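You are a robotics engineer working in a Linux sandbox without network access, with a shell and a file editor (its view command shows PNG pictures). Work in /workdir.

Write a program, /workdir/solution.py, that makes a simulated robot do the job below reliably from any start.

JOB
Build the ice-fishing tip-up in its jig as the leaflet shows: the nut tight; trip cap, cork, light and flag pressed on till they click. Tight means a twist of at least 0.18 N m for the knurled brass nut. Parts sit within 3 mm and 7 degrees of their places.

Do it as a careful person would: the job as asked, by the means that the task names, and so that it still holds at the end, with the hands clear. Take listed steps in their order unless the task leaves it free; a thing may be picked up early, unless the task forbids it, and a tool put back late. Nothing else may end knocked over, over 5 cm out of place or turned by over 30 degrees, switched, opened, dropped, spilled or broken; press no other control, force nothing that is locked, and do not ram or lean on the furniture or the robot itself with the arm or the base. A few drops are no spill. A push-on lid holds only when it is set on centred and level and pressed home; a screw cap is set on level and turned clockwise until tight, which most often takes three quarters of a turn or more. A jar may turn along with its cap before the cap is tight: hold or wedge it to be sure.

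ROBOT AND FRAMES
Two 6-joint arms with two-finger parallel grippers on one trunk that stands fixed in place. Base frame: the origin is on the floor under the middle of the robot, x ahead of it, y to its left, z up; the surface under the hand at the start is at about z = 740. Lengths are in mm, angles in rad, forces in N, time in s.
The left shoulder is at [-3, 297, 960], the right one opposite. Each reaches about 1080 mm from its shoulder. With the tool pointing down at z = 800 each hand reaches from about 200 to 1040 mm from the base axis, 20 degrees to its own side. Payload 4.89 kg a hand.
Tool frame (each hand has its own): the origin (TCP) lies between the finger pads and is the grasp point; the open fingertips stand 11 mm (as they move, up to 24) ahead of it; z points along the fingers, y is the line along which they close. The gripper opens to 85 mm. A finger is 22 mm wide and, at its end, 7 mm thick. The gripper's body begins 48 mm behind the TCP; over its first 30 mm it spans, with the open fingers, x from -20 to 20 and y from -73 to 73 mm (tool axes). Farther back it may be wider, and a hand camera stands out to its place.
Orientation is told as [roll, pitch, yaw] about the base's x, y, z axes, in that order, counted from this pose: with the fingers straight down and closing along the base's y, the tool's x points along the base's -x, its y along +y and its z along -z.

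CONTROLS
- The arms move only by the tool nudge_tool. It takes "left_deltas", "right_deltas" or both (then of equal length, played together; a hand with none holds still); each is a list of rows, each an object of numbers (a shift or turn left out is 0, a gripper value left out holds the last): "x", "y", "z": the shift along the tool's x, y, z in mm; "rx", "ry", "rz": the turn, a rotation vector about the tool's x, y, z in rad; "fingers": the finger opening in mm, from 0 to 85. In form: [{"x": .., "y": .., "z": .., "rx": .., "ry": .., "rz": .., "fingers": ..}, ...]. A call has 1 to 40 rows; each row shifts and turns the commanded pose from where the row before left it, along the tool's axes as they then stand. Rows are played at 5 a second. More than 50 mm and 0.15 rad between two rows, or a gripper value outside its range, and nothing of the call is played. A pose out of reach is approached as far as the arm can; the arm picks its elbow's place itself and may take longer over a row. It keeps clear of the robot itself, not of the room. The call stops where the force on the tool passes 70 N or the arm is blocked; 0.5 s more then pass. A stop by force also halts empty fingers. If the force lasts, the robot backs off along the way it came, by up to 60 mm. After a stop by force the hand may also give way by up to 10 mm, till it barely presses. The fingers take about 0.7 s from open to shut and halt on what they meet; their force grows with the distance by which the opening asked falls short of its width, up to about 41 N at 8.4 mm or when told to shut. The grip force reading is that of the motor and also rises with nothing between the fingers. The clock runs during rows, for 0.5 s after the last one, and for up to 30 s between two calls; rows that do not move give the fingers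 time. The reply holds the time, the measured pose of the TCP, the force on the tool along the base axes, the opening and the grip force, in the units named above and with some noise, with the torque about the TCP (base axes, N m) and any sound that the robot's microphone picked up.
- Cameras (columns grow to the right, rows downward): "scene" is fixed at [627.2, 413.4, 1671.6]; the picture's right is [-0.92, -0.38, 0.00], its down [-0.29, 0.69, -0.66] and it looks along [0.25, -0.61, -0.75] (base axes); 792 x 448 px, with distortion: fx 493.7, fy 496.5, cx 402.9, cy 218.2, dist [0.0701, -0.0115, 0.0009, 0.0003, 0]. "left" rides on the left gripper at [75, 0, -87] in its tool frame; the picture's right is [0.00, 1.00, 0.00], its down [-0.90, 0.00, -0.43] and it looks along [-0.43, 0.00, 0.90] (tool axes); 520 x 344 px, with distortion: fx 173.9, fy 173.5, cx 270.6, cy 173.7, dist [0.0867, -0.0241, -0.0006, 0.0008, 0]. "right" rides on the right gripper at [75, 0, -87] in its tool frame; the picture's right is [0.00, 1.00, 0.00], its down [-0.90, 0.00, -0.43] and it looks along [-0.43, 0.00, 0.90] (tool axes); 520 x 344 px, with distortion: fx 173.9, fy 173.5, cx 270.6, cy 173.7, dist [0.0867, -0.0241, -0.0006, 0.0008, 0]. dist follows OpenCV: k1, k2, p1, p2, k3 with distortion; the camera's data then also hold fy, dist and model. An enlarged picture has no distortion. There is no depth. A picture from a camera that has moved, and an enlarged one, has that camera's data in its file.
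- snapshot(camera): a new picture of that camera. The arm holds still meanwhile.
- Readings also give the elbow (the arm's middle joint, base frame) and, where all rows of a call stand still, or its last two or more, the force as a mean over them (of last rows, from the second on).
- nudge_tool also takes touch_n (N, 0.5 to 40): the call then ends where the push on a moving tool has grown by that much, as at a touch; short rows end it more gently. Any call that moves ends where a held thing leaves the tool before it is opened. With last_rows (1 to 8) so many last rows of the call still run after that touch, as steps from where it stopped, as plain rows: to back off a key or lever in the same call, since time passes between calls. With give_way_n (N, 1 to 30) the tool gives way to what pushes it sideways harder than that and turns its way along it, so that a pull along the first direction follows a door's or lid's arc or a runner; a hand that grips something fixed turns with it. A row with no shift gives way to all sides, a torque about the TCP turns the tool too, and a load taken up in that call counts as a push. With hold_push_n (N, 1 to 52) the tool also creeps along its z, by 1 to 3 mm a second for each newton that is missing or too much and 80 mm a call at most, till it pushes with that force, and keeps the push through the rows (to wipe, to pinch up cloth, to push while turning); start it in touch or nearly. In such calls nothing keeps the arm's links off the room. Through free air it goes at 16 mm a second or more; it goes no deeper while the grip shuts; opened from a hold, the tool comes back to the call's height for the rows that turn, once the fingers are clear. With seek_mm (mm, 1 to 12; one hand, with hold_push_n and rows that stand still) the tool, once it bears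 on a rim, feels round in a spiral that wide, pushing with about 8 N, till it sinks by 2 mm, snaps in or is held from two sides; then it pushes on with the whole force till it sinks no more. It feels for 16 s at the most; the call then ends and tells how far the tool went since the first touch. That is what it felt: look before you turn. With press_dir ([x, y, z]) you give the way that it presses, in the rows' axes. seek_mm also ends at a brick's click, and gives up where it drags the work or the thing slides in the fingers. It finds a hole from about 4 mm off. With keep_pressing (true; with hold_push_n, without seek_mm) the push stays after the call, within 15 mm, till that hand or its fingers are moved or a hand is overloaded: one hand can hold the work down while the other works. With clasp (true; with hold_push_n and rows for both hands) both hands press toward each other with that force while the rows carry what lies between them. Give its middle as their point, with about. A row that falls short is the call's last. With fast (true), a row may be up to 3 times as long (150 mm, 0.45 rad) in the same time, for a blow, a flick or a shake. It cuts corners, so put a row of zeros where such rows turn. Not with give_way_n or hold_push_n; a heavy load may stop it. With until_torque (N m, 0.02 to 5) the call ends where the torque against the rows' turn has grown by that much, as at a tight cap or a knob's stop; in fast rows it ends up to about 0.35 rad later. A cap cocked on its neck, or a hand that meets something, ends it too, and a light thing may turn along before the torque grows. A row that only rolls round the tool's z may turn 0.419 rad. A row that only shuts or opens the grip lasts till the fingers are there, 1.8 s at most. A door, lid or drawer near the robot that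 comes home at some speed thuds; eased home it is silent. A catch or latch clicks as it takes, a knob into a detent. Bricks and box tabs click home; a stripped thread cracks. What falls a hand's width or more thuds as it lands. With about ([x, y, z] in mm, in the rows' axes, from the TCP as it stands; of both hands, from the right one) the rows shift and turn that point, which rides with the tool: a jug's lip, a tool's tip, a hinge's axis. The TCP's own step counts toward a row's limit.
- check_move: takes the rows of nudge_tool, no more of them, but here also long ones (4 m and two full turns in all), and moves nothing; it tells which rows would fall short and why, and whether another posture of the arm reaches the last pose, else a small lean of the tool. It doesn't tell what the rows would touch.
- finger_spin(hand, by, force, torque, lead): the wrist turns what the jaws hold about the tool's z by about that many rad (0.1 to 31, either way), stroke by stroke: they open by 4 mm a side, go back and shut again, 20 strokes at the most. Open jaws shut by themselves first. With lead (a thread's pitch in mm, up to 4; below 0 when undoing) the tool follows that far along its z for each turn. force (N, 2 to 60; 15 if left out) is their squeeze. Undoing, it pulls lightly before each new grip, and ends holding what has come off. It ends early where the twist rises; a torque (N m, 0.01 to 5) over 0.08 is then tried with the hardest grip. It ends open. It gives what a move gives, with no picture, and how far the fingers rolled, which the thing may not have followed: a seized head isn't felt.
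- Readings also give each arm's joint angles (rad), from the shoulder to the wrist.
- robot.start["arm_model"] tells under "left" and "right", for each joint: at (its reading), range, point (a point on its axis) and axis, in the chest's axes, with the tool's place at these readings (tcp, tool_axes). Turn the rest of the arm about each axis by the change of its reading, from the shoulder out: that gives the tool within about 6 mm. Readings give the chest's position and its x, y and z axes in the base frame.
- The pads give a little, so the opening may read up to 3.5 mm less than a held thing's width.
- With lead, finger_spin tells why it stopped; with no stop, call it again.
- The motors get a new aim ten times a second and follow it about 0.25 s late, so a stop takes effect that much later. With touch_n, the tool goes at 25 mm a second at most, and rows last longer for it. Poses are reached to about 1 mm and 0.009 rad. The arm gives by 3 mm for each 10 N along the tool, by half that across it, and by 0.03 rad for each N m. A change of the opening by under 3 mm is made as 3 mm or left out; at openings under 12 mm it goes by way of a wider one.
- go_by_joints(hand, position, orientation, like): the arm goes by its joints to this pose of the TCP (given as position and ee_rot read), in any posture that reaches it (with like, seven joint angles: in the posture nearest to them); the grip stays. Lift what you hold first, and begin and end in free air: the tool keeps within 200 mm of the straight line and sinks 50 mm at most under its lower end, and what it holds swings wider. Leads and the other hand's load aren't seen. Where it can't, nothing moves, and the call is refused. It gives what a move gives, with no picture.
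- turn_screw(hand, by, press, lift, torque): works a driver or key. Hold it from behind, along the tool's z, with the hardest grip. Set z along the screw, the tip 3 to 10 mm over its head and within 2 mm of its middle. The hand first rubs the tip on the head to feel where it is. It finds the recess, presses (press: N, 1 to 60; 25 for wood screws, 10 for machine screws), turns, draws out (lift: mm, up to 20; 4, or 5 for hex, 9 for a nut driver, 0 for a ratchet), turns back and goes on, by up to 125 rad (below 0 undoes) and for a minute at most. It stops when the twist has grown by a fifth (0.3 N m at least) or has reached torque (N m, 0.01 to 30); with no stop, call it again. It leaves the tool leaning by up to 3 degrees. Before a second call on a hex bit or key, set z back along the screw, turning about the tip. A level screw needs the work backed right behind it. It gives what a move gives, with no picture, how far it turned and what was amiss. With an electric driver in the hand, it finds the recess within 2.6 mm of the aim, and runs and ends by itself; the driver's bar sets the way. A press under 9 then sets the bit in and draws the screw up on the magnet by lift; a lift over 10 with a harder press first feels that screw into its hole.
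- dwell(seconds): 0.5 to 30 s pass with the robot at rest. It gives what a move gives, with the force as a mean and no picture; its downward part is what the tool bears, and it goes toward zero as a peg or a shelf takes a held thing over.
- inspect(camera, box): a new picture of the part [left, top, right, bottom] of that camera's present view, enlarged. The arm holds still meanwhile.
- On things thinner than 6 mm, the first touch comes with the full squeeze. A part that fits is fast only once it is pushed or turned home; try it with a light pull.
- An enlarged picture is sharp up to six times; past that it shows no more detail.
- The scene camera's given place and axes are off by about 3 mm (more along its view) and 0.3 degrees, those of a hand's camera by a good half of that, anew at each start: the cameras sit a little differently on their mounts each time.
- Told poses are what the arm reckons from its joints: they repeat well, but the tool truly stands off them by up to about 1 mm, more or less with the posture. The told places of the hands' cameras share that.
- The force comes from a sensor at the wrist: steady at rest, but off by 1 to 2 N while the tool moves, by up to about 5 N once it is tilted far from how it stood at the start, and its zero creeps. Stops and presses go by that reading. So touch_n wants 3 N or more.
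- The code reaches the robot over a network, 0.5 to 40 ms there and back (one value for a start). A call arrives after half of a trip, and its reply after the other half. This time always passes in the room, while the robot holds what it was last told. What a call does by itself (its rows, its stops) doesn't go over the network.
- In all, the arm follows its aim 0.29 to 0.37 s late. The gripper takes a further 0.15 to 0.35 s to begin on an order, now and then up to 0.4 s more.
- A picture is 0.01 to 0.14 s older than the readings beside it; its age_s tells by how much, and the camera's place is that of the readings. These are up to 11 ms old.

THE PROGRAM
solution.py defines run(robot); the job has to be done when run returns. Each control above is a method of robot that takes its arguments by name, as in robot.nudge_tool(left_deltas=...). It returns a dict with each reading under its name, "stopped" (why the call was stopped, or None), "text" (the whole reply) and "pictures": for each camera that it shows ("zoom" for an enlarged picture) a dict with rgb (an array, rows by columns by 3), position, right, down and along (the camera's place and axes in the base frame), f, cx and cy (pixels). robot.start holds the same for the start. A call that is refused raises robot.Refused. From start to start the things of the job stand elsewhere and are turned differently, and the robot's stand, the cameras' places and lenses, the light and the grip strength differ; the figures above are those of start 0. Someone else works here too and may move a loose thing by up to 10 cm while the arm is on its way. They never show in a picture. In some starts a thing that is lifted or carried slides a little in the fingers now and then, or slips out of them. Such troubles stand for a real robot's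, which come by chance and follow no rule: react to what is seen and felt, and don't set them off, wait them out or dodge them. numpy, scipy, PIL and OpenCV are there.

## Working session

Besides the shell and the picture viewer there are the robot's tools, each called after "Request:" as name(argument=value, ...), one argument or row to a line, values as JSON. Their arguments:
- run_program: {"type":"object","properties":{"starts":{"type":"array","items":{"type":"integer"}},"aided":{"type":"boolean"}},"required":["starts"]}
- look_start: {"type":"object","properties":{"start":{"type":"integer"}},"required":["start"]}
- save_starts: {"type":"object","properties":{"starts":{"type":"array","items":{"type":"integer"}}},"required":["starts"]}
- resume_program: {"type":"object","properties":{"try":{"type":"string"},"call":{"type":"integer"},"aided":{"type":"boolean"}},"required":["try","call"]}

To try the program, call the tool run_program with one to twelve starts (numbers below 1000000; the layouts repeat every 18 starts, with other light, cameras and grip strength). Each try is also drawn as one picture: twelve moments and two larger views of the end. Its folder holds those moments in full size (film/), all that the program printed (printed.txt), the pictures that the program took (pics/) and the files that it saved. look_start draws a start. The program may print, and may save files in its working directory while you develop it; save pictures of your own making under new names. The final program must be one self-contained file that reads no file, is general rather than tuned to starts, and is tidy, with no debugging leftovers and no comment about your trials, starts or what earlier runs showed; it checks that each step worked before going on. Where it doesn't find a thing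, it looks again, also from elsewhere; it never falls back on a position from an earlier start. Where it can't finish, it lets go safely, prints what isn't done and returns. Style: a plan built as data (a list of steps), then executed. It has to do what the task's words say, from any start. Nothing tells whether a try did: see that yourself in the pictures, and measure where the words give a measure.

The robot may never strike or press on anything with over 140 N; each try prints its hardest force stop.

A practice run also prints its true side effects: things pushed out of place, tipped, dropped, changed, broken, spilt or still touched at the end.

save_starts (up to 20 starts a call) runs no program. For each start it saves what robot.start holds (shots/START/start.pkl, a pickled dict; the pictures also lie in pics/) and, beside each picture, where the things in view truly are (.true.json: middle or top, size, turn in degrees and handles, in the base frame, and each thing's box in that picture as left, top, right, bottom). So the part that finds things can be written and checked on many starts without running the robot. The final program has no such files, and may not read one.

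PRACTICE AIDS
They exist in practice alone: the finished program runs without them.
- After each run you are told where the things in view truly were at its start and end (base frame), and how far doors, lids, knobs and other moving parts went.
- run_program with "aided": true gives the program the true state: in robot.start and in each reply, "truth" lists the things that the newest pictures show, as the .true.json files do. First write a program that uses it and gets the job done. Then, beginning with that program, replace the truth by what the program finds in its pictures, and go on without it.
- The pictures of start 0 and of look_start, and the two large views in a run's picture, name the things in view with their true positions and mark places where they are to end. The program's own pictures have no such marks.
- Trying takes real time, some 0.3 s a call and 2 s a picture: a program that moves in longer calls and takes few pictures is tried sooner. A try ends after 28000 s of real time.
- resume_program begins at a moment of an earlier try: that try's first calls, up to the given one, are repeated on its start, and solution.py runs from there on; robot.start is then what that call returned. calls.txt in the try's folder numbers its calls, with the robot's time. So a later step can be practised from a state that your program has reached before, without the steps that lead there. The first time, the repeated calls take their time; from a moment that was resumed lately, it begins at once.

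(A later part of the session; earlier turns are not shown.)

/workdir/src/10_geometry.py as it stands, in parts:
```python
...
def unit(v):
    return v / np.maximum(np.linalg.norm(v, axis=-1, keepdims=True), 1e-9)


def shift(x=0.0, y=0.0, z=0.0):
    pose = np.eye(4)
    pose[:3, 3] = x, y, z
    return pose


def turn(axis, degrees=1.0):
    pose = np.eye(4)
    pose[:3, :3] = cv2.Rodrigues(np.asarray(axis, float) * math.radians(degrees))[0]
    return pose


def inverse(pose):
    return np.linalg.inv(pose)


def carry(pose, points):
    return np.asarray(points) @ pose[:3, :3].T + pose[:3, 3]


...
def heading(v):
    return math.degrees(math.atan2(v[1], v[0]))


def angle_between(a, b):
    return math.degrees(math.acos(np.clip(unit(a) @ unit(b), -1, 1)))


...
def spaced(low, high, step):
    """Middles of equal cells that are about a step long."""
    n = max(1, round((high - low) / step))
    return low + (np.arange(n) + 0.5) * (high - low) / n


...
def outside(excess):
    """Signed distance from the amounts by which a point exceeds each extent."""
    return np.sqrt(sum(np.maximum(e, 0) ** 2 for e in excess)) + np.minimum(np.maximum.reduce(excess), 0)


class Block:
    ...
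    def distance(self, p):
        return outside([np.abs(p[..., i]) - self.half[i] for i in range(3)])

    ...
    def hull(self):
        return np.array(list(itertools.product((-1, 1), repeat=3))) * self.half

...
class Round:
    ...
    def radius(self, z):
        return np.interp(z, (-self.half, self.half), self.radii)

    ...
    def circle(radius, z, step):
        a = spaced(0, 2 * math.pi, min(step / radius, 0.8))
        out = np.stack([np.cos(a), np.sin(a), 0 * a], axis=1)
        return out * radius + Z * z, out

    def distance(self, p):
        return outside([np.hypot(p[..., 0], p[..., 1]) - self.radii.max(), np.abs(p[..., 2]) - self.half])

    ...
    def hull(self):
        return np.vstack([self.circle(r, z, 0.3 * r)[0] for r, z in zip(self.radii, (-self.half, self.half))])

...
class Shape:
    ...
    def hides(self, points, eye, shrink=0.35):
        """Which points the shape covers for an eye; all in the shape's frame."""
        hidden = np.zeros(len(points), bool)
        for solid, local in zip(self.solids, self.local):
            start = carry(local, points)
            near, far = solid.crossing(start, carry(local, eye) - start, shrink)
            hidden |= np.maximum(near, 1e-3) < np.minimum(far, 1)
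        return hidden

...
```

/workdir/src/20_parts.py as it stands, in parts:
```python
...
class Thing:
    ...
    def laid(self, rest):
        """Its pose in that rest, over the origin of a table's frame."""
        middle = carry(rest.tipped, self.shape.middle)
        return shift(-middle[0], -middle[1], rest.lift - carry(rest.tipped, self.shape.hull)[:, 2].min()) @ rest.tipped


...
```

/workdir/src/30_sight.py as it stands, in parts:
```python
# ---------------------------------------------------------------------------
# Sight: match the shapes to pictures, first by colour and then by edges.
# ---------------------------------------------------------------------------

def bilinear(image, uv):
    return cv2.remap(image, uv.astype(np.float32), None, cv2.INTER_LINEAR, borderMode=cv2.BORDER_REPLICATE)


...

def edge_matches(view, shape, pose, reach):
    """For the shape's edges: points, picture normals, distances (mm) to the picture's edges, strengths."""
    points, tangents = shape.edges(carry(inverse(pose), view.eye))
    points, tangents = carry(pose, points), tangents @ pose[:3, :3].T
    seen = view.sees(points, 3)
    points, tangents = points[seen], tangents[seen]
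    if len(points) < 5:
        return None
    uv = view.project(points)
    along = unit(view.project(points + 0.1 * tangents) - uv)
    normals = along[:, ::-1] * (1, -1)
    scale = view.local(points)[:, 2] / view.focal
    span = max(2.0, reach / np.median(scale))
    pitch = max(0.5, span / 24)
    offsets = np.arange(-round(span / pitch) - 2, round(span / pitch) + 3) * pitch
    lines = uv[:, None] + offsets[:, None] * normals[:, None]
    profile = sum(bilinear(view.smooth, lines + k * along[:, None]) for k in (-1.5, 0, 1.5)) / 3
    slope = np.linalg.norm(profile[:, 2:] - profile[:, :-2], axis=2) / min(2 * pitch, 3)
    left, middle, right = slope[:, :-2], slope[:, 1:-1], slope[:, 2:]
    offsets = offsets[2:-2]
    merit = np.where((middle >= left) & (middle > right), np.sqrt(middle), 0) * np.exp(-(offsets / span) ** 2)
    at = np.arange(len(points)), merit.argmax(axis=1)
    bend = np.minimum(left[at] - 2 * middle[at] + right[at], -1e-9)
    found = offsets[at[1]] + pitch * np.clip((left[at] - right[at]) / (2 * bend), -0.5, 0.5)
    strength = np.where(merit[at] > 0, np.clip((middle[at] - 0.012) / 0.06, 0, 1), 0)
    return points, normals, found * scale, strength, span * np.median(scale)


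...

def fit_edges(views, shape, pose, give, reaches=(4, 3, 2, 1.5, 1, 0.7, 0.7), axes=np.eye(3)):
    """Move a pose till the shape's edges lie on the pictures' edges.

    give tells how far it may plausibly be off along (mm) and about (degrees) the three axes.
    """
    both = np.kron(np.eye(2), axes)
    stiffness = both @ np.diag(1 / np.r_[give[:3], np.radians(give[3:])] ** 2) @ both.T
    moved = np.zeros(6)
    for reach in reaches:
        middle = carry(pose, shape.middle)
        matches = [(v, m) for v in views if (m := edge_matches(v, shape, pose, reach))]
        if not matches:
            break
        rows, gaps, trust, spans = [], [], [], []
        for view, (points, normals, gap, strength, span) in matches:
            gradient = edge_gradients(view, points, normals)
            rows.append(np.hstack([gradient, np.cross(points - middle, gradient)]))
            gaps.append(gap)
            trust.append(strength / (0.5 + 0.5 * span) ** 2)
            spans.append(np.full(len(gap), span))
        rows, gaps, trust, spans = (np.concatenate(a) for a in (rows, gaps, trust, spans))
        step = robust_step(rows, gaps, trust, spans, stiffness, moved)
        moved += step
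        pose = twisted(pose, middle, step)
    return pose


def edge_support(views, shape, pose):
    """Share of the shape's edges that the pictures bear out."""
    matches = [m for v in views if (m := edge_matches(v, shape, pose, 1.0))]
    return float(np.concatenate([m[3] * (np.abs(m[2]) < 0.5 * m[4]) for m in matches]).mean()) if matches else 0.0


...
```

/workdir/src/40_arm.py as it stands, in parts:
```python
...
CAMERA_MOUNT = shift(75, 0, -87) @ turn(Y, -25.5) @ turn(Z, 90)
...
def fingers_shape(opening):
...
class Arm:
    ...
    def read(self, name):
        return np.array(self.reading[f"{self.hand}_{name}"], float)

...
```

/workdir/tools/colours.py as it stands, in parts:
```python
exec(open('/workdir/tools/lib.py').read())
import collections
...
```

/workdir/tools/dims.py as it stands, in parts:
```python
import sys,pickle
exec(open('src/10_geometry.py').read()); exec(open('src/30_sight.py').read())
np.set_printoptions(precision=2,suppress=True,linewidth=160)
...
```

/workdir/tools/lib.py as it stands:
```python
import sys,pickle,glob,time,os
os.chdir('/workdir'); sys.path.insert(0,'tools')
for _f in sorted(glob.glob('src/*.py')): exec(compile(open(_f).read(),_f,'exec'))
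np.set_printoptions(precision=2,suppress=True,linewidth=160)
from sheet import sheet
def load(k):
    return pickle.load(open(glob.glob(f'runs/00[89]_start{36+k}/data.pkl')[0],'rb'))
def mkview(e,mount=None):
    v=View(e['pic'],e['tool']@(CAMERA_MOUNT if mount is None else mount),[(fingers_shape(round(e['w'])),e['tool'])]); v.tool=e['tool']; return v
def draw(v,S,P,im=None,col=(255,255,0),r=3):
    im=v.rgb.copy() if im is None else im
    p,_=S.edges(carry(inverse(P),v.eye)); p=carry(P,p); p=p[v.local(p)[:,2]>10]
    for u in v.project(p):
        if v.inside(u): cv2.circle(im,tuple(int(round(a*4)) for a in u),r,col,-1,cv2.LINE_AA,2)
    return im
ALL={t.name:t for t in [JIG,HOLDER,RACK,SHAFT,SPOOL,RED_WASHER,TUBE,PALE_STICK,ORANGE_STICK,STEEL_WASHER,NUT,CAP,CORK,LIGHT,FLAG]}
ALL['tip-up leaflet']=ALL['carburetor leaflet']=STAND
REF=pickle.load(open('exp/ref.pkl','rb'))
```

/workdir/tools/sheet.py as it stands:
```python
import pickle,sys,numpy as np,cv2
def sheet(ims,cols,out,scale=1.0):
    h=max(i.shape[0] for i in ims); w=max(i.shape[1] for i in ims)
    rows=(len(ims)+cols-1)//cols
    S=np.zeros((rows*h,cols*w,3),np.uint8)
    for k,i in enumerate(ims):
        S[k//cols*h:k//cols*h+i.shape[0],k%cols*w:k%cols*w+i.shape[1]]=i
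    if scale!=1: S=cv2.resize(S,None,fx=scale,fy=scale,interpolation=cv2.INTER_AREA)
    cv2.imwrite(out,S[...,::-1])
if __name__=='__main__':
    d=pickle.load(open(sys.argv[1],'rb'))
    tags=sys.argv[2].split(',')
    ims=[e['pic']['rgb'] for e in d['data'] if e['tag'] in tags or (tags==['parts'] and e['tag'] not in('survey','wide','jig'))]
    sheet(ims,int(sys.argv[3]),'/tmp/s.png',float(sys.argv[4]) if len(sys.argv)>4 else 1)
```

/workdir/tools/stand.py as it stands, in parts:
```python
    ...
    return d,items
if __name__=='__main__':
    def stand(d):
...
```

```bash
cd /workdir && python - <<'E'
p='src/30_sight.py'; s=open(p).read()
head=s[:s.index("def bilinear")]
rest=s[s.index("def edge_matches"):]
mid='''# Colours from lit to shaded: log lightness, log red / green and log green / blue, less those of the mat.
SWATCHES = {
    "mat": [(0.15, 0.02, -0.02), (-0.6, -0.05, 0.06)],
    "black": [(-0.25, 0.21, -0.17), (-1.1, 0.2, -0.1), (-2.2, 0.15, 0.15)],
    "brass": [(0.38, 0.31, 0.05), (-0.1, 0.42, 0.5), (-0.7, 0.53, 1.4)],
    "green": [(0.1, -0.25, 0.3), (-0.1, -0.6, 0.42), (-0.5, -1.1, 0.7)],
    "pale": [(0.48, 0.3, 0.0), (0.2, 0.37, 0.06), (-0.3, 0.4, 0.22)],
    "red": [(0.08, 0.8, -0.13), (-0.25, 1.25, -0.06), (-0.85, 1.65, 0.22)],
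    "steel": [(0.55, 0.2, -0.17), (0.0, 0.22, -0.15), (-0.4, 0.42, 0.15)],
    "umber": [(0.1, 0.42, 0.02), (-0.8, 0.58, 0.34), (-1.3, 0.68, 0.65)],
    "white": [(0.65, 0.23, -0.13), (0.15, 0.25, -0.08), (-0.3, 0.27, -0.03)],
    "wood": [(0.25, 0.57, 0.03), (-0.2, 0.72, 0.29), (-0.6, 0.82, 0.65), (-1.0, 0.9, 1.3)],
}
SWATCH_SPREAD = np.array([0.3, 0.13, 0.13], np.float32)
COLOURS = list(SWATCHES)


def bilinear(image, uv):
    return cv2.remap(image, uv.astype(np.float32), None, cv2.INTER_LINEAR, borderMode=cv2.BORDER_REPLICATE)


@lru_cache(maxsize=None)
def likeness_table():
    """How much each tint of a 64-step cube is like each colour, from 0 to 1."""
    cube = np.stack(np.meshgrid(*[np.arange(64, dtype=np.float32)] * 3, indexing="ij"), axis=-1).reshape(-1, 3)
    tints = (cube * (0.06, 0.05, 0.05) + (-2.5, -1.3, -0.9)) / SWATCH_SPREAD
    table = []
    for swatches in SWATCHES.values():
        nodes = np.array(swatches) / SWATCH_SPREAD
        squares = [((tints - a - np.outer(np.clip((tints - a) @ (b - a) / ((b - a) @ (b - a)), 0, 1), b - a)) ** 2).sum(axis=1)
                   for a, b in zip(nodes, nodes[1:])]
        table.append(1 / (1 + np.minimum.reduce(squares) ** 2))
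    table = np.array(table, np.float32)
    table[1:] *= 1 - table[0]
    return table


class View:
    """One undistorted picture from the hand; covers are (shape, pose) pairs that may stand in front."""

    def __init__(self, picture, tool, mount, fingers):
        self.rgb, self.focal = picture["rgb"], picture["f"]
        self.centre = np.array([picture["cx"], picture["cy"]]) - 0.5
        self.size = np.array(self.rgb.shape[1::-1])
        self.tool, self.camera = tool, tool @ mount
        self.fingers, self.covers = (fingers, tool), []

    @property
    def eye(self):
        return self.camera[:3, 3]

    def local(self, points):
        return (points - self.eye) @ self.camera[:3, :3]

    def project(self, points):
        local = self.local(points)
        return local[..., :2] / np.maximum(local[..., 2:], 1.0) * self.focal + self.centre

    def inside(self, uv, border=1):
        return ((uv >= border) & (uv <= self.size - 1 - border)).all(axis=-1)

    def sees(self, points, border=1):
        seen = self.inside(self.project(points), border)
        for shape, pose in [self.fingers] + self.covers:
            back = inverse(pose)
            seen[seen] = ~shape.hides(carry(back, points[seen]), carry(back, self.eye))
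        return seen

    @cached_property
    def smooth(self):
        """A picture in which equal contrasts count alike in light and shade."""
        return cv2.GaussianBlur(np.log(self.rgb.astype(np.float32) + 40), (0, 0), 1.0)

    @cached_property
    def tints(self):
        """Each pixel's place in the likeness table; the mat serves as the grey card."""
        red, green, blue = cv2.split(np.log(cv2.GaussianBlur(self.rgb, (0, 0), 0.7).astype(np.float32) + 12))
        tint = np.dstack([(red + green + blue) / 3, red - green, green - blue])
        greenish = tint[((tint > (4.0, -0.4, 0.05)) & (tint < (5.4, -0.08, 0.4))).all(axis=2)]
        mat = (4.93, -0.19, 0.18)
        if len(greenish) > 0.04 * red.size:
            mat = np.percentile(greenish[::7, 0], 70), *np.median(greenish[::7, 1:], axis=0)
        cell = np.clip(np.rint((tint - mat - (-2.5, -1.3, -0.9)) / (0.06, 0.05, 0.05)), 0, 63).astype(np.int32)
        return cell @ np.array([4096, 64, 1], np.int32)

    def likeness(self, colour):
        return likeness_table()[COLOURS.index(colour)][self.tints]

    def accounted_for(self):
        """Pixels that show the fingers or a known thing."""
        masks = {}
        for shape, pose in [self.fingers] + self.covers:
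            for solid in shape.solids:
                corners = carry(pose @ solid.pose, solid.hull())
                if (self.local(corners)[:, 2] > 10).any():
                    outline = cv2.convexHull(np.clip(self.project(corners), -2e4, 2e4).astype(np.int32))
                    whole = solid.colour is None or shape is STAND.shape and solid is shape.solids[-1]
                    mask = masks.setdefault(None if whole else solid.colour, np.zeros(self.rgb.shape[:2], np.uint8))
                    cv2.fillConvexPoly(mask, outline, 1)
        return np.logical_or.reduce([(cv2.dilate(mask, np.ones((5, 5))) > 0) & (colour is None or self.likeness(colour) > 0.2)
                                     for colour, mask in masks.items()])

    def evidence(self, colours):
        """For each colour and pixel, from -1 (something else) to 1 (that colour), with a rim of zeros."""
        known = self.accounted_for()
        maps = np.array([np.where(known, 0, 2 * self.likeness(colour) - 1) for colour in colours], np.float32)
        return np.pad(maps, ((0, 0), (1, 1), (1, 1)))


class Template:
    """Coloured points on the skin of a thing in a given pose, for trying at many places."""

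    def __init__(self, shape, pose, count=260):
        points, normals, _ = shape.skin
        paint = np.full(len(points), None)
        for solid, local in zip(shape.solids, shape.local):
            paint[solid.distance(carry(local, points)) < 0.2] = solid.colour
        up = pose[2, :3]
        keep = np.not_equal(paint, None) & (normals @ up > -0.2) & ~shape.hides(points + normals, 1e4 * up)
        keep = np.random.default_rng(0).permutation(np.flatnonzero(keep))
        self.colours, which, sizes = np.unique(paint[keep].astype(str), return_inverse=True, return_counts=True)
        rank = np.array([np.count_nonzero(which[:i] == c) for i, c in enumerate(which)])
        order = np.argsort(rank / np.sqrt(sizes[which]), kind="stable")[:count]
        self.points, self.normals = carry(pose, points[keep[order]]), normals[keep[order]] @ pose[:3, :3].T
        self.which = which[order]
        tops = np.flatnonzero((self.normals[:, 2] > 0.7) & (self.which == np.argmax(sizes)))
        crowding = (np.linalg.norm(self.points[tops, None] - self.points[tops], axis=2) < 3 * shape.step).sum(axis=1)
        self.anchor = tops[np.argmax(crowding)]

    def score(self, sights, places, count=None):
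        """Summed evidence, and the weight of the points that tell anything, for places (x, y, yaw in rad)."""
        points, normals, which = self.points[:count], self.normals[:count], self.which[:count]
        total, weight = np.zeros((2, len(places)))
        for view, evidence in sights:
            feet = np.column_stack([places[:, :2], np.full(len(places), TABLE)])
            slack = view.focal * np.linalg.norm(points, axis=1).max() / np.maximum(view.local(feet)[:, 2], 50)
            near = np.flatnonzero(view.inside(view.project(feet), -slack[:, None]))
            for some in np.array_split(near, 1 + len(near) * len(points) // 400_000):
                turns = Rotation.from_rotvec(np.outer(places[some, 2], Z)).as_matrix().reshape(-1, 3, 3)
                axes = (view.camera[:3, :3].T @ turns).astype(np.float32)
                local = axes @ points.T.astype(np.float32) + view.local(feet[some]).astype(np.float32)[:, :, None]
                facing = np.clip(np.einsum("mi,mij->mj", unit(view.eye - feet[some]), turns) @ normals.T - 0.1, 0, 0.6)
                depth = np.maximum(local[:, 2], 1) / view.focal
                u, v = (np.clip(local[:, i] / depth + view.centre[i] + 1.5, 0, view.size[i] + 1).astype(int) for i in (0, 1))
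                values = evidence[which, v, u]
                total[some] += (facing * values).sum(axis=1) / len(points)
                weight[some] += (facing * (values != 0)).sum(axis=1) / len(points)
        return total, weight


@lru_cache(maxsize=None)
def rest_template(thing, rest):
    return Template(thing.shape, thing.laid(rest))


def colour_matches(views, thing, rest, area, count=4):
    """Distinct poses in an area (a convex outline) at which the thing's colours fit best."""
    template, step = rest_template(thing, rest), thing.shape.step
    sights = [(view, view.evidence(template.colours)) for view in views]
    anchor = template.points[template.anchor]
    seeds = grid_in(area, step, TABLE + anchor[2])
    lit = np.zeros(len(seeds), bool)
    for view, evidence in sights:
        u, v = np.clip(view.project(seeds) + 1.5, 0, view.size + 1).astype(int).T
        lit |= evidence[template.which[template.anchor], v, u] > 0
    yaws = np.radians(spaced(0, rest.period, min(15, math.degrees(step / thing.shape.radius))))
    if not lit.any():
        return []
    places = np.vstack([np.column_stack([seeds[lit, :2] - carry(turn(Z, math.degrees(yaw)), anchor)[:2], np.full(lit.sum(), yaw)])
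                        for yaw in yaws])
    for points, kept in ((16, 8000), (60, 1500), (None, 1500)):
        total, weight = template.score(sights, places, points)
        places = places[np.argsort(-total / np.sqrt(weight + 0.2))[:kept]]
    matches = []
    while len(places) and len(matches) < count:
        x, y, yaw = places[0]
        matches.append(shift(x, y, TABLE) @ turn(Z, math.degrees(yaw)) @ thing.laid(rest))
        turned = np.abs(np.sin((places[:, 2] - yaw) * 180 / max(rest.period, 1))) > 0.2
        places = places[turned | (np.hypot(places[:, 0] - x, places[:, 1] - y) > max(12, 0.2 * thing.shape.radius))]
    return matches


def colour_support(views, shape, pose):
    """From -1 to 1: how well the pictures show the shape's colours at that pose; little in sight counts little."""
    foot = shift(*carry(pose, shape.middle)[:2], TABLE)
    template = Template(shape, inverse(foot) @ pose)
    total, weight = template.score([(v, v.evidence(template.colours)) for v in views], np.array([[*foot[:2, 3], 0]]))
    return float(total[0] / (weight[0] + 0.06))


def mat_outline(views, centre, radius):
    """Convex outline of the work mat, as far as it lies within a radius."""
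    cells = np.stack(np.meshgrid(*[np.arange(c - radius, c + radius, 8.0) for c in centre[:2]], [TABLE]), axis=-1)[:, :, 0]
    votes = np.zeros(cells.shape[:2], np.float32)
    for view in views:
        uv = view.project(cells)
        votes += view.inside(uv) * (bilinear(view.likeness("mat"), uv) > 0.7)
    green = (votes > 0) & (np.linalg.norm(cells[..., :2] - centre[:2], axis=2) < radius)
    _, labels = cv2.connectedComponents(cv2.morphologyEx(green.astype(np.uint8), cv2.MORPH_OPEN, np.ones((5, 5))))
    largest = labels == 1 + np.argmax(np.bincount(labels.ravel(), minlength=2)[1:])
    return outline_of(cells[largest]) if largest.any() else None


'''
open(p,'w').write(head+mid+rest)

p='src/10_geometry.py'; s=open(p).read()
s=s.replace('''

# ---------------------------------------------------------------------------
# Shapes.''','''

def outline_of(points):
    """Convex outline, seen from above and counterclockwise."""
    return cv2.convexHull(np.asarray(points, np.float32)[:, :2].copy())[:, 0].astype(float)


def depth_in(outline, points):
    """How far each point lies inside a convex outline; negative outside."""
    inward = unit(np.roll(outline, -1, axis=0) - outline)[:, ::-1] * (-1, 1)
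    return (points[..., :2] @ inward.T - (outline * inward).sum(axis=1)).min(axis=-1)


def grid_in(outline, step, z):
    sides = [spaced(low, high, step) for low, high in zip(outline.min(axis=0), outline.max(axis=0))]
    points = np.stack(np.meshgrid(*sides, [z]), axis=-1).reshape(-1, 3)
    return points[depth_in(outline, points) > 0]


# ---------------------------------------------------------------------------
# Shapes.''')
s=s.replace('''        hidden = np.zeros(len(points), bool)
        for solid''','''        hidden = np.zeros(len(points), bool)
        rays = eye - points
        share = np.clip(((self.middle - points) * rays).sum(axis=1) / (rays ** 2).sum(axis=1), 0, 1)
        if not (np.linalg.norm(points + share[:, None] * rays - self.middle, axis=1) < self.radius).any():
            return hidden
        for solid''')
open(p,'w').write(s)

p='tools/lib.py'; s=open(p).read()
s=s[:s.index('def mkview')]+'''def mkview(e,mount=None): return View(e['pic'],e['tool'],CAMERA_MOUNT if mount is None else mount,fingers_shape(round(e['w'])))
'''+s[s.index('def draw'):]
open(p,'w').write(s)
E
cat > tools/tsearch.py <<'E'
exec(open('/workdir/tools/lib.py').read())
def err(t,P,Q):
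    e=np.linalg.norm(carry(P,t.shape.middle)-carry(Q,t.shape.middle))
    a=angle_between(P[:3,2],Q[:3,2])
    if t.period and t is not SHAFT:
        b=angle_between(P[:3,0],Q[:3,0]); 
        if t.period==180 or t in (JIG,HOLDER,RACK): b=min(b,180-b)
        a=max(a,b)
    return e,a
ORDER=[STAND,STAND,JIG,ORANGE_STICK,HOLDER,PALE_STICK,SPOOL,FLAG,RACK,SHAFT,LIGHT,RED_WASHER,STEEL_WASHER,CAP,TUBE,NUT,CORK]
if __name__=='__main__':
  for k in map(int,sys.argv[1:]):
    D=load(k); R=REF[k]['poses']; t0=time.time()
    views=[mkview(e) for e in D['data'] if e['tag'] in('survey','wide')]
    sharp=[v for v in views if v.focal>250]
    mat=mat_outline(views,np.array([60,-420]),1300)
    area=mat
    known=[]; out=[]
    for t in ORDER:
        vs=views if t is STAND else sharp
        for v in vs: v.covers=list(known)
        cands=[]
        for rest in t.rests[:2 if t is FLAG else 1]:
            for P in colour_matches(vs,t,rest,area):
                s=t.shape.step
                P=fit_edges(vs,t.shape,P,np.array([s,s,.5,.5,.5,5]),(1.2*s,s,.7*s,2,1.5))
                c,e=colour_support(vs,t.shape,P),edge_support(vs,t.shape,P)
                cands.append((c+e,c,e,P))
        cands.sort(key=lambda c:-c[0])
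        refs=[Q for n,Q in R.items() if ALL[n] is t]
        errs=[min(err(t,c[3],Q) for Q in refs) for c in cands]
        if not cands: out.append(t.name+' NONE'); continue
        false=[c for c,e in zip(cands,errs) if e[0]>8 or e[1]>15]
        out.append('%s%s %.2f/%.2f e%.1f/%.0f f%.2f'%('' if errs[0][0]<7 and errs[0][1]<10 else '**',t.name.split()[-1][:4],cands[0][1],cands[0][2],*errs[0],false[0][0] if false else 0))
        known.append((t.shape,cands[0][3]))
    print(k,'%.0fs'%(time.time()-t0),' | '.join(out),flush=True)
    ims=[]
    for v in views:
        im=v.rgb.copy()
        for S,P in known: draw(v,S,P,im,r=2)
        m=np.column_stack([mat,np.full(len(mat),TABLE)])
        for a,b in zip(m,np.roll(m,1,0)):
            for p in np.linspace(a,b,30):
                u=v.project(p)
                if v.inside(u): cv2.circle(im,tuple(u.astype(int)),1,(255,0,255),-1)
        ims.append(im)
    sheet(ims,3,f'/tmp/t{k}.png')
E
time python tools/tsearch.py 0 7
```

```text
0 10s **stan 0.54/0.20 e12.7/174 f0.75 | **stan 0.51/0.43 e113.5/90 f0.94 | jig 0.63/0.83 e3.1/0 f0.62 | stic 0.47/0.90 e4.3/0 f0.40 | hold 0.44/0.94 e3.2/0 f1.15 | stic 0.73/0.92 e4.1/0 f1.34 | spoo 0.68/0.88 e3.2/0 f0.87 | flag 0.52/0.84 e5.0/8 f0.48 | **rack 0.02/0.35 e181.4/8 f0.37 | shaf 0.46/0.76 e4.0/0 f0.41 | ligh 0.41/0.67 e3.1/2 f0.52 | wash 0.65/0.86 e3.7/0 f0.07 | **wash 0.71/0.17 e750.3/0 f0.88 | cap 0.40/0.96 e4.1/0 f0.15 | tube 0.02/0.80 e3.4/0 f-0.13 | nut 0.18/0.84 e3.0/0 f0.21 | cork 0.50/0.72 e3.5/2 f0.87
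7 12s **stan 0.48/0.72 e6.7/180 f1.20 | **stan 0.57/0.27 e209.3/116 f0.84 | jig 0.58/0.62 e4.0/0 f0.44 | stic 0.06/0.62 e4.0/0 f0.12 | hold 0.42/0.80 e4.4/1 f0.86 | stic 0.66/0.71 e4.8/1 f1.19 | **spoo 0.82/0.16 e250.6/0 f0.98 | flag 0.50/0.75 e4.2/3 f0.61 | **rack -0.03/0.26 e479.5/35 f0.23 | shaf 0.46/0.65 e3.7/0 f0.58 | ligh 0.29/0.57 e5.3/2 f0.54 | wash 0.49/0.65 e4.3/0 f-0.09 | **wash 0.67/0.23 e178.1/0 f0.90 | cap 0.34/0.68 e4.9/1 f0.41 | tube 0.06/0.42 e4.1/0 f0.21 | nut 0.42/0.72 e5.0/0 f0.53 | cork 0.52/0.57 e4.0/2 f1.07
real	0m24.112s
user	0m34.326s
sys	0m0.856s
```

View /tmp/t0.png

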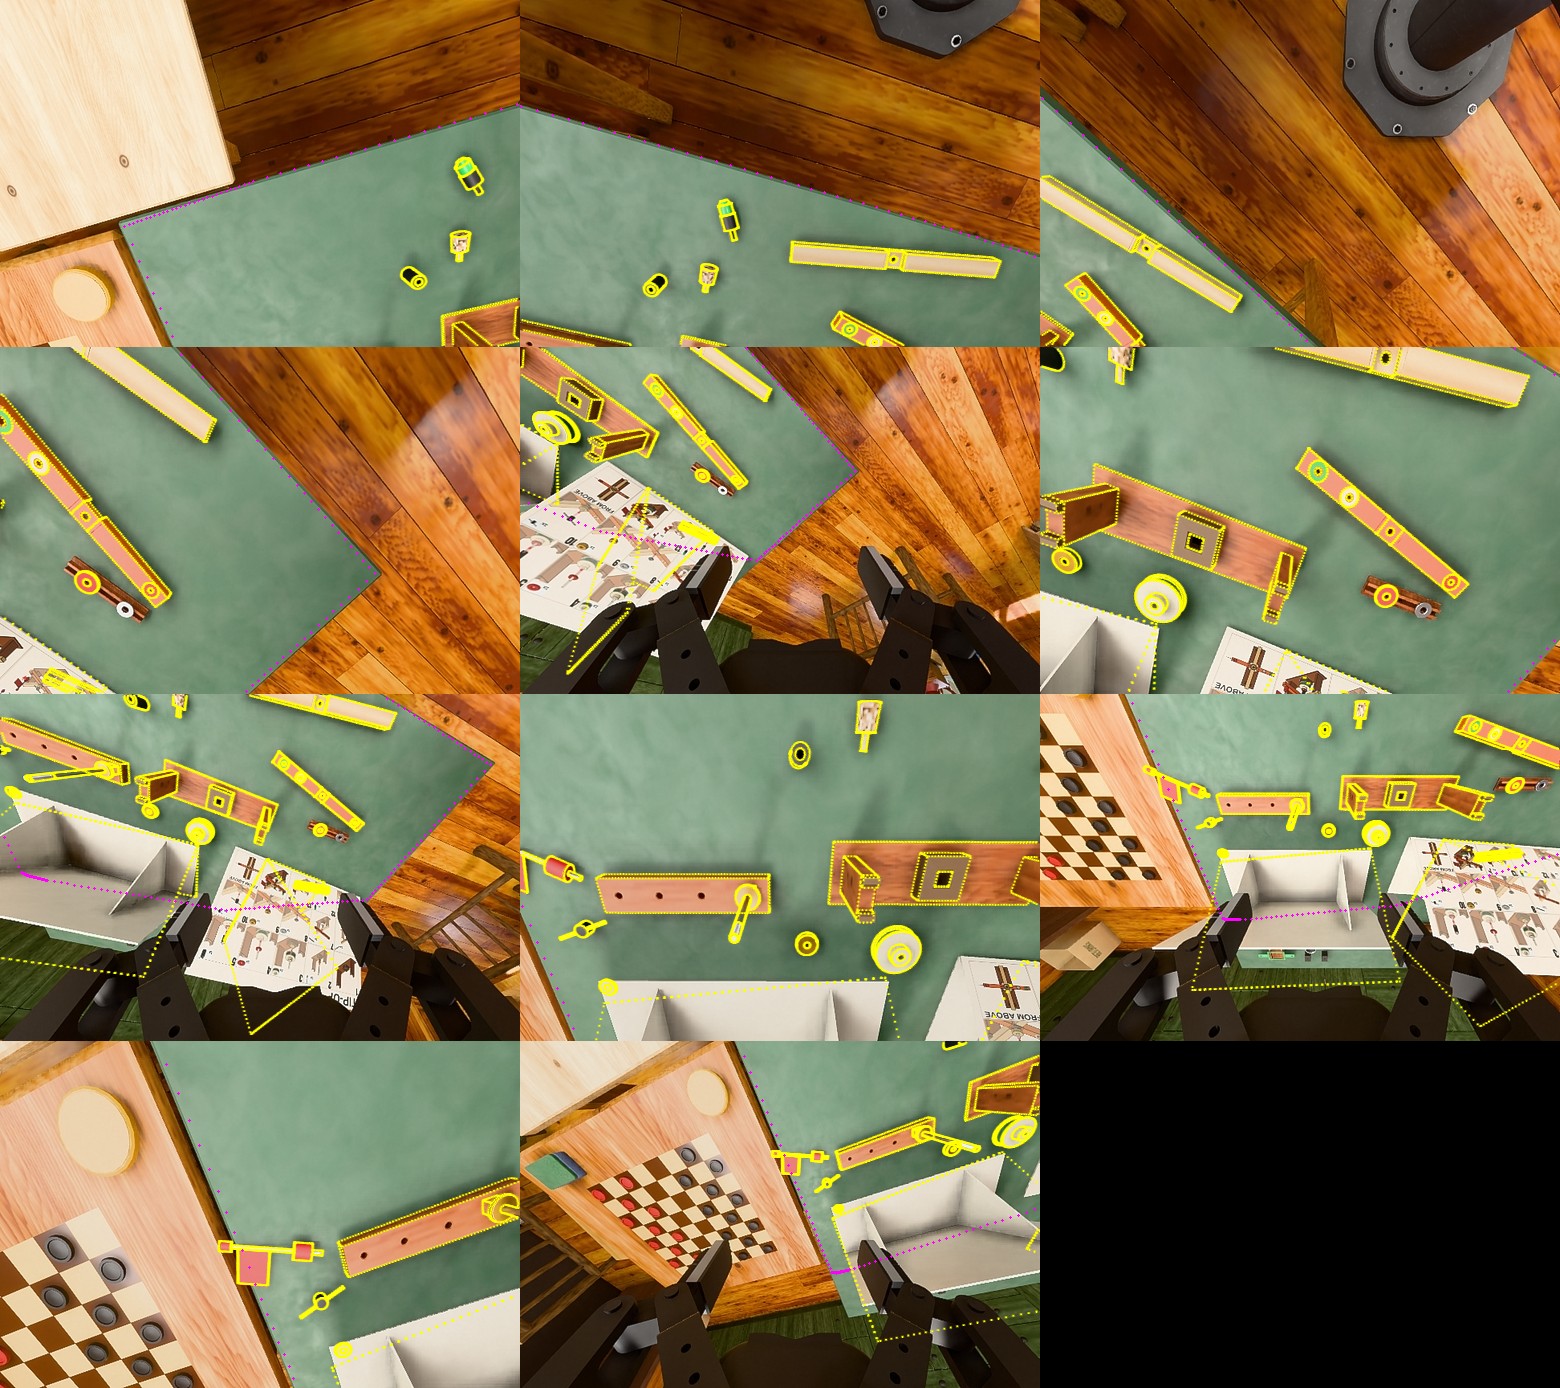

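```bash
cd /workdir && python - <<'E'
p='src/30_sight.py'; s=open(p).read()
s=s.replace('''        up = pose[2, :3]
        keep = np.not_equal(paint, None) & (normals @ up > -0.2) & ~shape.hides(points + normals, 1e4 * up)
''','''        up = pose[2, :3]
        bare = (normals @ up > -0.2) & ~shape.hides(points + normals, 1e4 * up)
        keep = np.not_equal(paint, None) & (normals @ up > -0.7 if shape is STAND.shape else bare)
''')
s=s.replace("def fit_edges(views, shape, pose, give, reaches=(4, 3, 2, 1.5, 1, 0.7, 0.7), axes=np.eye(3)):","def fit_edges(views, shape, pose, give, within=4.0, axes=np.eye(3)):")
s=s.replace('''    moved = np.zeros(6)
    for reach in reaches:''','''    moved = np.zeros(6)
    for reach in np.geomspace(within, 0.6, 2 + round(2.8 * math.log(within / 0.6))):''')
open(p,'w').write(s)
p='tools/tsearch.py'; s=open(p).read()
s=s.replace("np.array([s,s,.5,.5,.5,5]),(1.2*s,s,.7*s,2,1.5))","np.array([s,s,.5,.5,.5,5]),1.2*s)")
s=s.replace("        vs=views if t is STAND else sharp\n","""        vs=views if t is STAND else sharp
        if t is ORANGE_STICK:
            for v in views: v.camera=v.tool@REF[k]['mount']
            known=[(S,fit_edges(views,S,P,np.array([5,5,.1,.05,.05,2]),5)) for S,P in known]
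        g=grid_in(mat+25*unit(mat-mat.mean(0)),10,0); area=outline_of(g[np.hypot(g[:,0]-60,g[:,1]+420)<(1400 if t is STAND else 1070)])
""")
open(p,'w').write(s)
E
export OMP_NUM_THREADS=1 OPENBLAS_NUM_THREADS=1; (python tools/tsearch.py 0 1 2 3 4 5 6 7 8 > /tmp/a.txt &  python tools/tsearch.py 9 10 11 12 13 14 15 16 17 > /tmp/b.txt; wait); cat /tmp/a.txt /tmp/b.txt | head -3; cat /tmp/a.txt /tmp/b.txt | python -c "
import sys
for l in sys.stdin:
    f=l.split('|'); print(l.split()[:2],[x.strip() for x in f if '**' in x or 'NONE' in x])"
```

```text
0 12s **stan 0.65/0.81 e3.6/180 f1.46 | stan 0.51/0.91 e3.6/1 f0.98 | jig 0.61/0.83 e3.1/0 f0.61 | stic 0.47/0.91 e0.3/0 f0.27 | hold 0.46/0.97 e0.3/0 f1.15 | stic 0.75/0.92 e0.3/0 f1.33 | spoo 0.69/0.88 e1.0/0 f0.76 | flag 0.52/0.85 e1.4/7 f0.65 | **rack 0.01/0.49 e332.4/7 f0.51 | shaf 0.48/0.72 e0.6/0 f0.36 | ligh 0.44/0.73 e0.4/1 f0.53 | wash 0.67/0.88 e0.7/0 f0.22 | wash 0.67/0.89 e0.7/0 f0.15 | cap 0.40/0.98 e0.6/0 f0.32 | tube 0.04/0.90 e0.5/0 f-0.05 | nut 0.21/0.95 e0.6/0 f0.50 | cork 0.53/0.86 e0.2/1 f1.00
1 11s **stan 0.65/0.85 e3.4/180 f1.49 | stan 0.56/0.85 e3.5/1 f0.99 | jig 0.53/0.81 e2.5/0 f0.52 | stic 0.36/0.84 e0.2/0 f0.29 | hold 0.53/0.93 e0.4/1 f1.20 | stic 0.79/0.89 e0.3/0 f1.52 | spoo 0.76/0.75 e1.1/0 f0.80 | flag 0.37/0.61 e2.9/8 f0.64 | **rack -0.04/0.33 e314.1/11 f0.28 | shaf 0.43/0.72 e0.9/0 f0.33 | **ligh -0.12/0.31 e26.6/83 f0.19 | wash 0.69/0.92 e0.5/0 f0.20 | wash 0.68/0.87 e0.5/0 f0.55 | cap 0.42/0.79 e1.8/1 f0.47 | tube 0.11/0.78 e0.9/0 f0.26 | nut 0.60/0.92 e0.3/0 f0.20 | cork 0.49/0.74 e0.9/3 f0.65
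2 12s **stan 0.67/0.65 e3.1/179 f1.32 | **stan 0.51/0.69 e64.4/0 f1.20 | jig 0.62/0.72 e3.3/1 f0.68 | stic 0.41/0.83 e0.6/1 f0.38 | hold 0.56/0.95 e0.5/1 f1.21 | stic 0.78/0.89 e1.1/0 f1.13 | spoo 0.77/0.74 e1.1/0 f0.89 | flag 0.60/0.92 e0.3/2 f0.80 | **rack 0.12/0.39 e310.0/1 f0.52 | shaf 0.47/0.72 e0.8/0 f0.31 | ligh 0.41/0.69 e0.4/2 f0.49 | wash 0.69/0.90 e1.1/0 f0.22 | **wash 0.68/0.20 e367.6/0 f0.87 | cap 0.34/0.84 e1.9/0 f0.11 | tube -0.03/0.79 e0.7/0 f-0.18 | nut 0.58/0.88 e0.1/0 f0.19 | cork 0.51/0.92 e0.7/0 f1.09
['0', '12s'] ['0 12s **stan 0.65/0.81 e3.6/180 f1.46', '**rack 0.01/0.49 e332.4/7 f0.51']
['1', '11s'] ['1 11s **stan 0.65/0.85 e3.4/180 f1.49', '**rack -0.04/0.33 e314.1/11 f0.28', '**ligh -0.12/0.31 e26.6/83 f0.19']
['2', '12s'] ['2 12s **stan 0.67/0.65 e3.1/179 f1.32', '**stan 0.51/0.69 e64.4/0 f1.20', '**rack 0.12/0.39 e310.0/1 f0.52', '**wash 0.68/0.20 e367.6/0 f0.87']
['3', '12s'] ['3 12s **stan 0.66/0.79 e3.9/180 f1.45', '**rack -0.17/0.14 e825.5/59 f-0.03']
['4', '13s'] ['**stan 0.64/0.74 e2.6/180 f1.38', '**rack -0.10/0.22 e354.3/35 f0.12', '**cork 0.49/0.26 e530.0/136 f0.75']
['5', '12s'] ['5 12s **stan 0.65/0.76 e2.1/180 f1.41', '**stan 0.52/0.75 e62.7/1 f1.27', '**wash 0.67/0.25 e332.8/0 f0.92', '**cork 0.56/0.25 e405.1/62 f0.81']
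['6', '12s'] ['6 12s **stan 0.67/0.83 e2.0/180 f1.49', '**rack -0.08/0.44 e326.5/13 f0.36', '**shaf 0.05/0.44 e16.7/1 f0.49']
['7', '12s'] ['7 12s **stan 0.65/0.72 e6.7/180 f1.37', '**tube 0.58/0.35 e515.2/0 f0.93']
['8', '12s'] ['8 12s **stan 0.66/0.80 e2.1/180 f1.46', '**rack 0.03/0.36 e329.1/13 f0.39']
['9', '12s'] ['9 12s **stan 0.67/0.84 e0.5/180 f1.51', '**stan 0.57/0.72 e56.9/0 f1.29', '**rack 0.06/0.31 e214.0/59 f0.37', '**wash 0.74/0.15 e313.6/0 f0.89']
['10', '11s'] ['10 11s **stan 0.60/0.71 e1.3/180 f1.30', '**rack -0.06/0.35 e327.1/12 f0.29']
['11', '13s'] ['11 13s **stan 0.62/0.74 e1.4/180 f1.36', '**stan 0.62/0.36 e146.4/70 f0.98', '**rack 0.06/0.32 e170.3/7 f0.38', '**wash 0.81/0.39 e286.9/0 f1.20', '**cork 0.50/0.20 e401.7/150 f0.71']
['12', '11s'] ['12 11s **stan 0.66/0.79 e1.8/180 f1.44', '**rack -0.08/0.32 e332.9/17 f0.24', '**ligh -0.08/0.26 e30.1/83 f0.17']
['13', '13s'] ['13 13s **stan 0.67/0.78 e3.5/180 f1.45', '**rack 0.00/0.48 e326.2/4 f0.48']
['14', '13s'] ['14 13s **stan 0.59/0.80 e2.1/180 f1.38', '**rack -0.01/0.53 e367.4/2 f0.52']
['15', '12s'] ['15 12s **stan 0.68/0.77 e1.2/179 f1.45', '**rack -0.23/0.36 e814.9/87 f0.13']
['16', '13s'] ['16 13s **stan 0.66/0.78 e3.3/180 f1.44', '**rack 0.00/0.51 e304.7/2 f0.51']
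['17', '13s'] ['17 13s **stan 0.67/0.59 e6.7/179 f1.26', '**stan 0.50/0.57 e65.3/0 f1.07', '**rack -0.08/0.46 e348.1/3 f0.38', '**wash 0.71/0.13 e329.8/0 f0.84']
```

```bash
cd /workdir && python - <<'E'
exec(open('/workdir/tools/lib.py').read())
for k in (0,2): print({n:(P[:3,3],heading(P[:3,0])) for n,P in REF[k]['poses'].items() if 'leaf' in n or 'rack' in n})
import cv2
a=cv2.imread('/tmp/t2.png'); cv2.imwrite('/tmp/s.png',a[347:3*347])
E
```

```text
{'washer rack': (array([870.92,  37.03, 740.06]), 89.94166995027481), 'tip-up leaflet': (array([1109.82,   26.41,  740.04]), -94.60797153682574), 'carburetor leaflet': (array([1132.31, -475.34,  740.03]), 90.01980113582567)}
{'washer rack': (array([870.1 ,  37.4 , 740.07]), 90.43935325351852), 'tip-up leaflet': (array([1151.92,   -1.8 ,  740.05]), -82.36359818970037), 'carburetor leaflet': (array([1131.06, -474.28,  740.01]), 89.97673563158212)}
```

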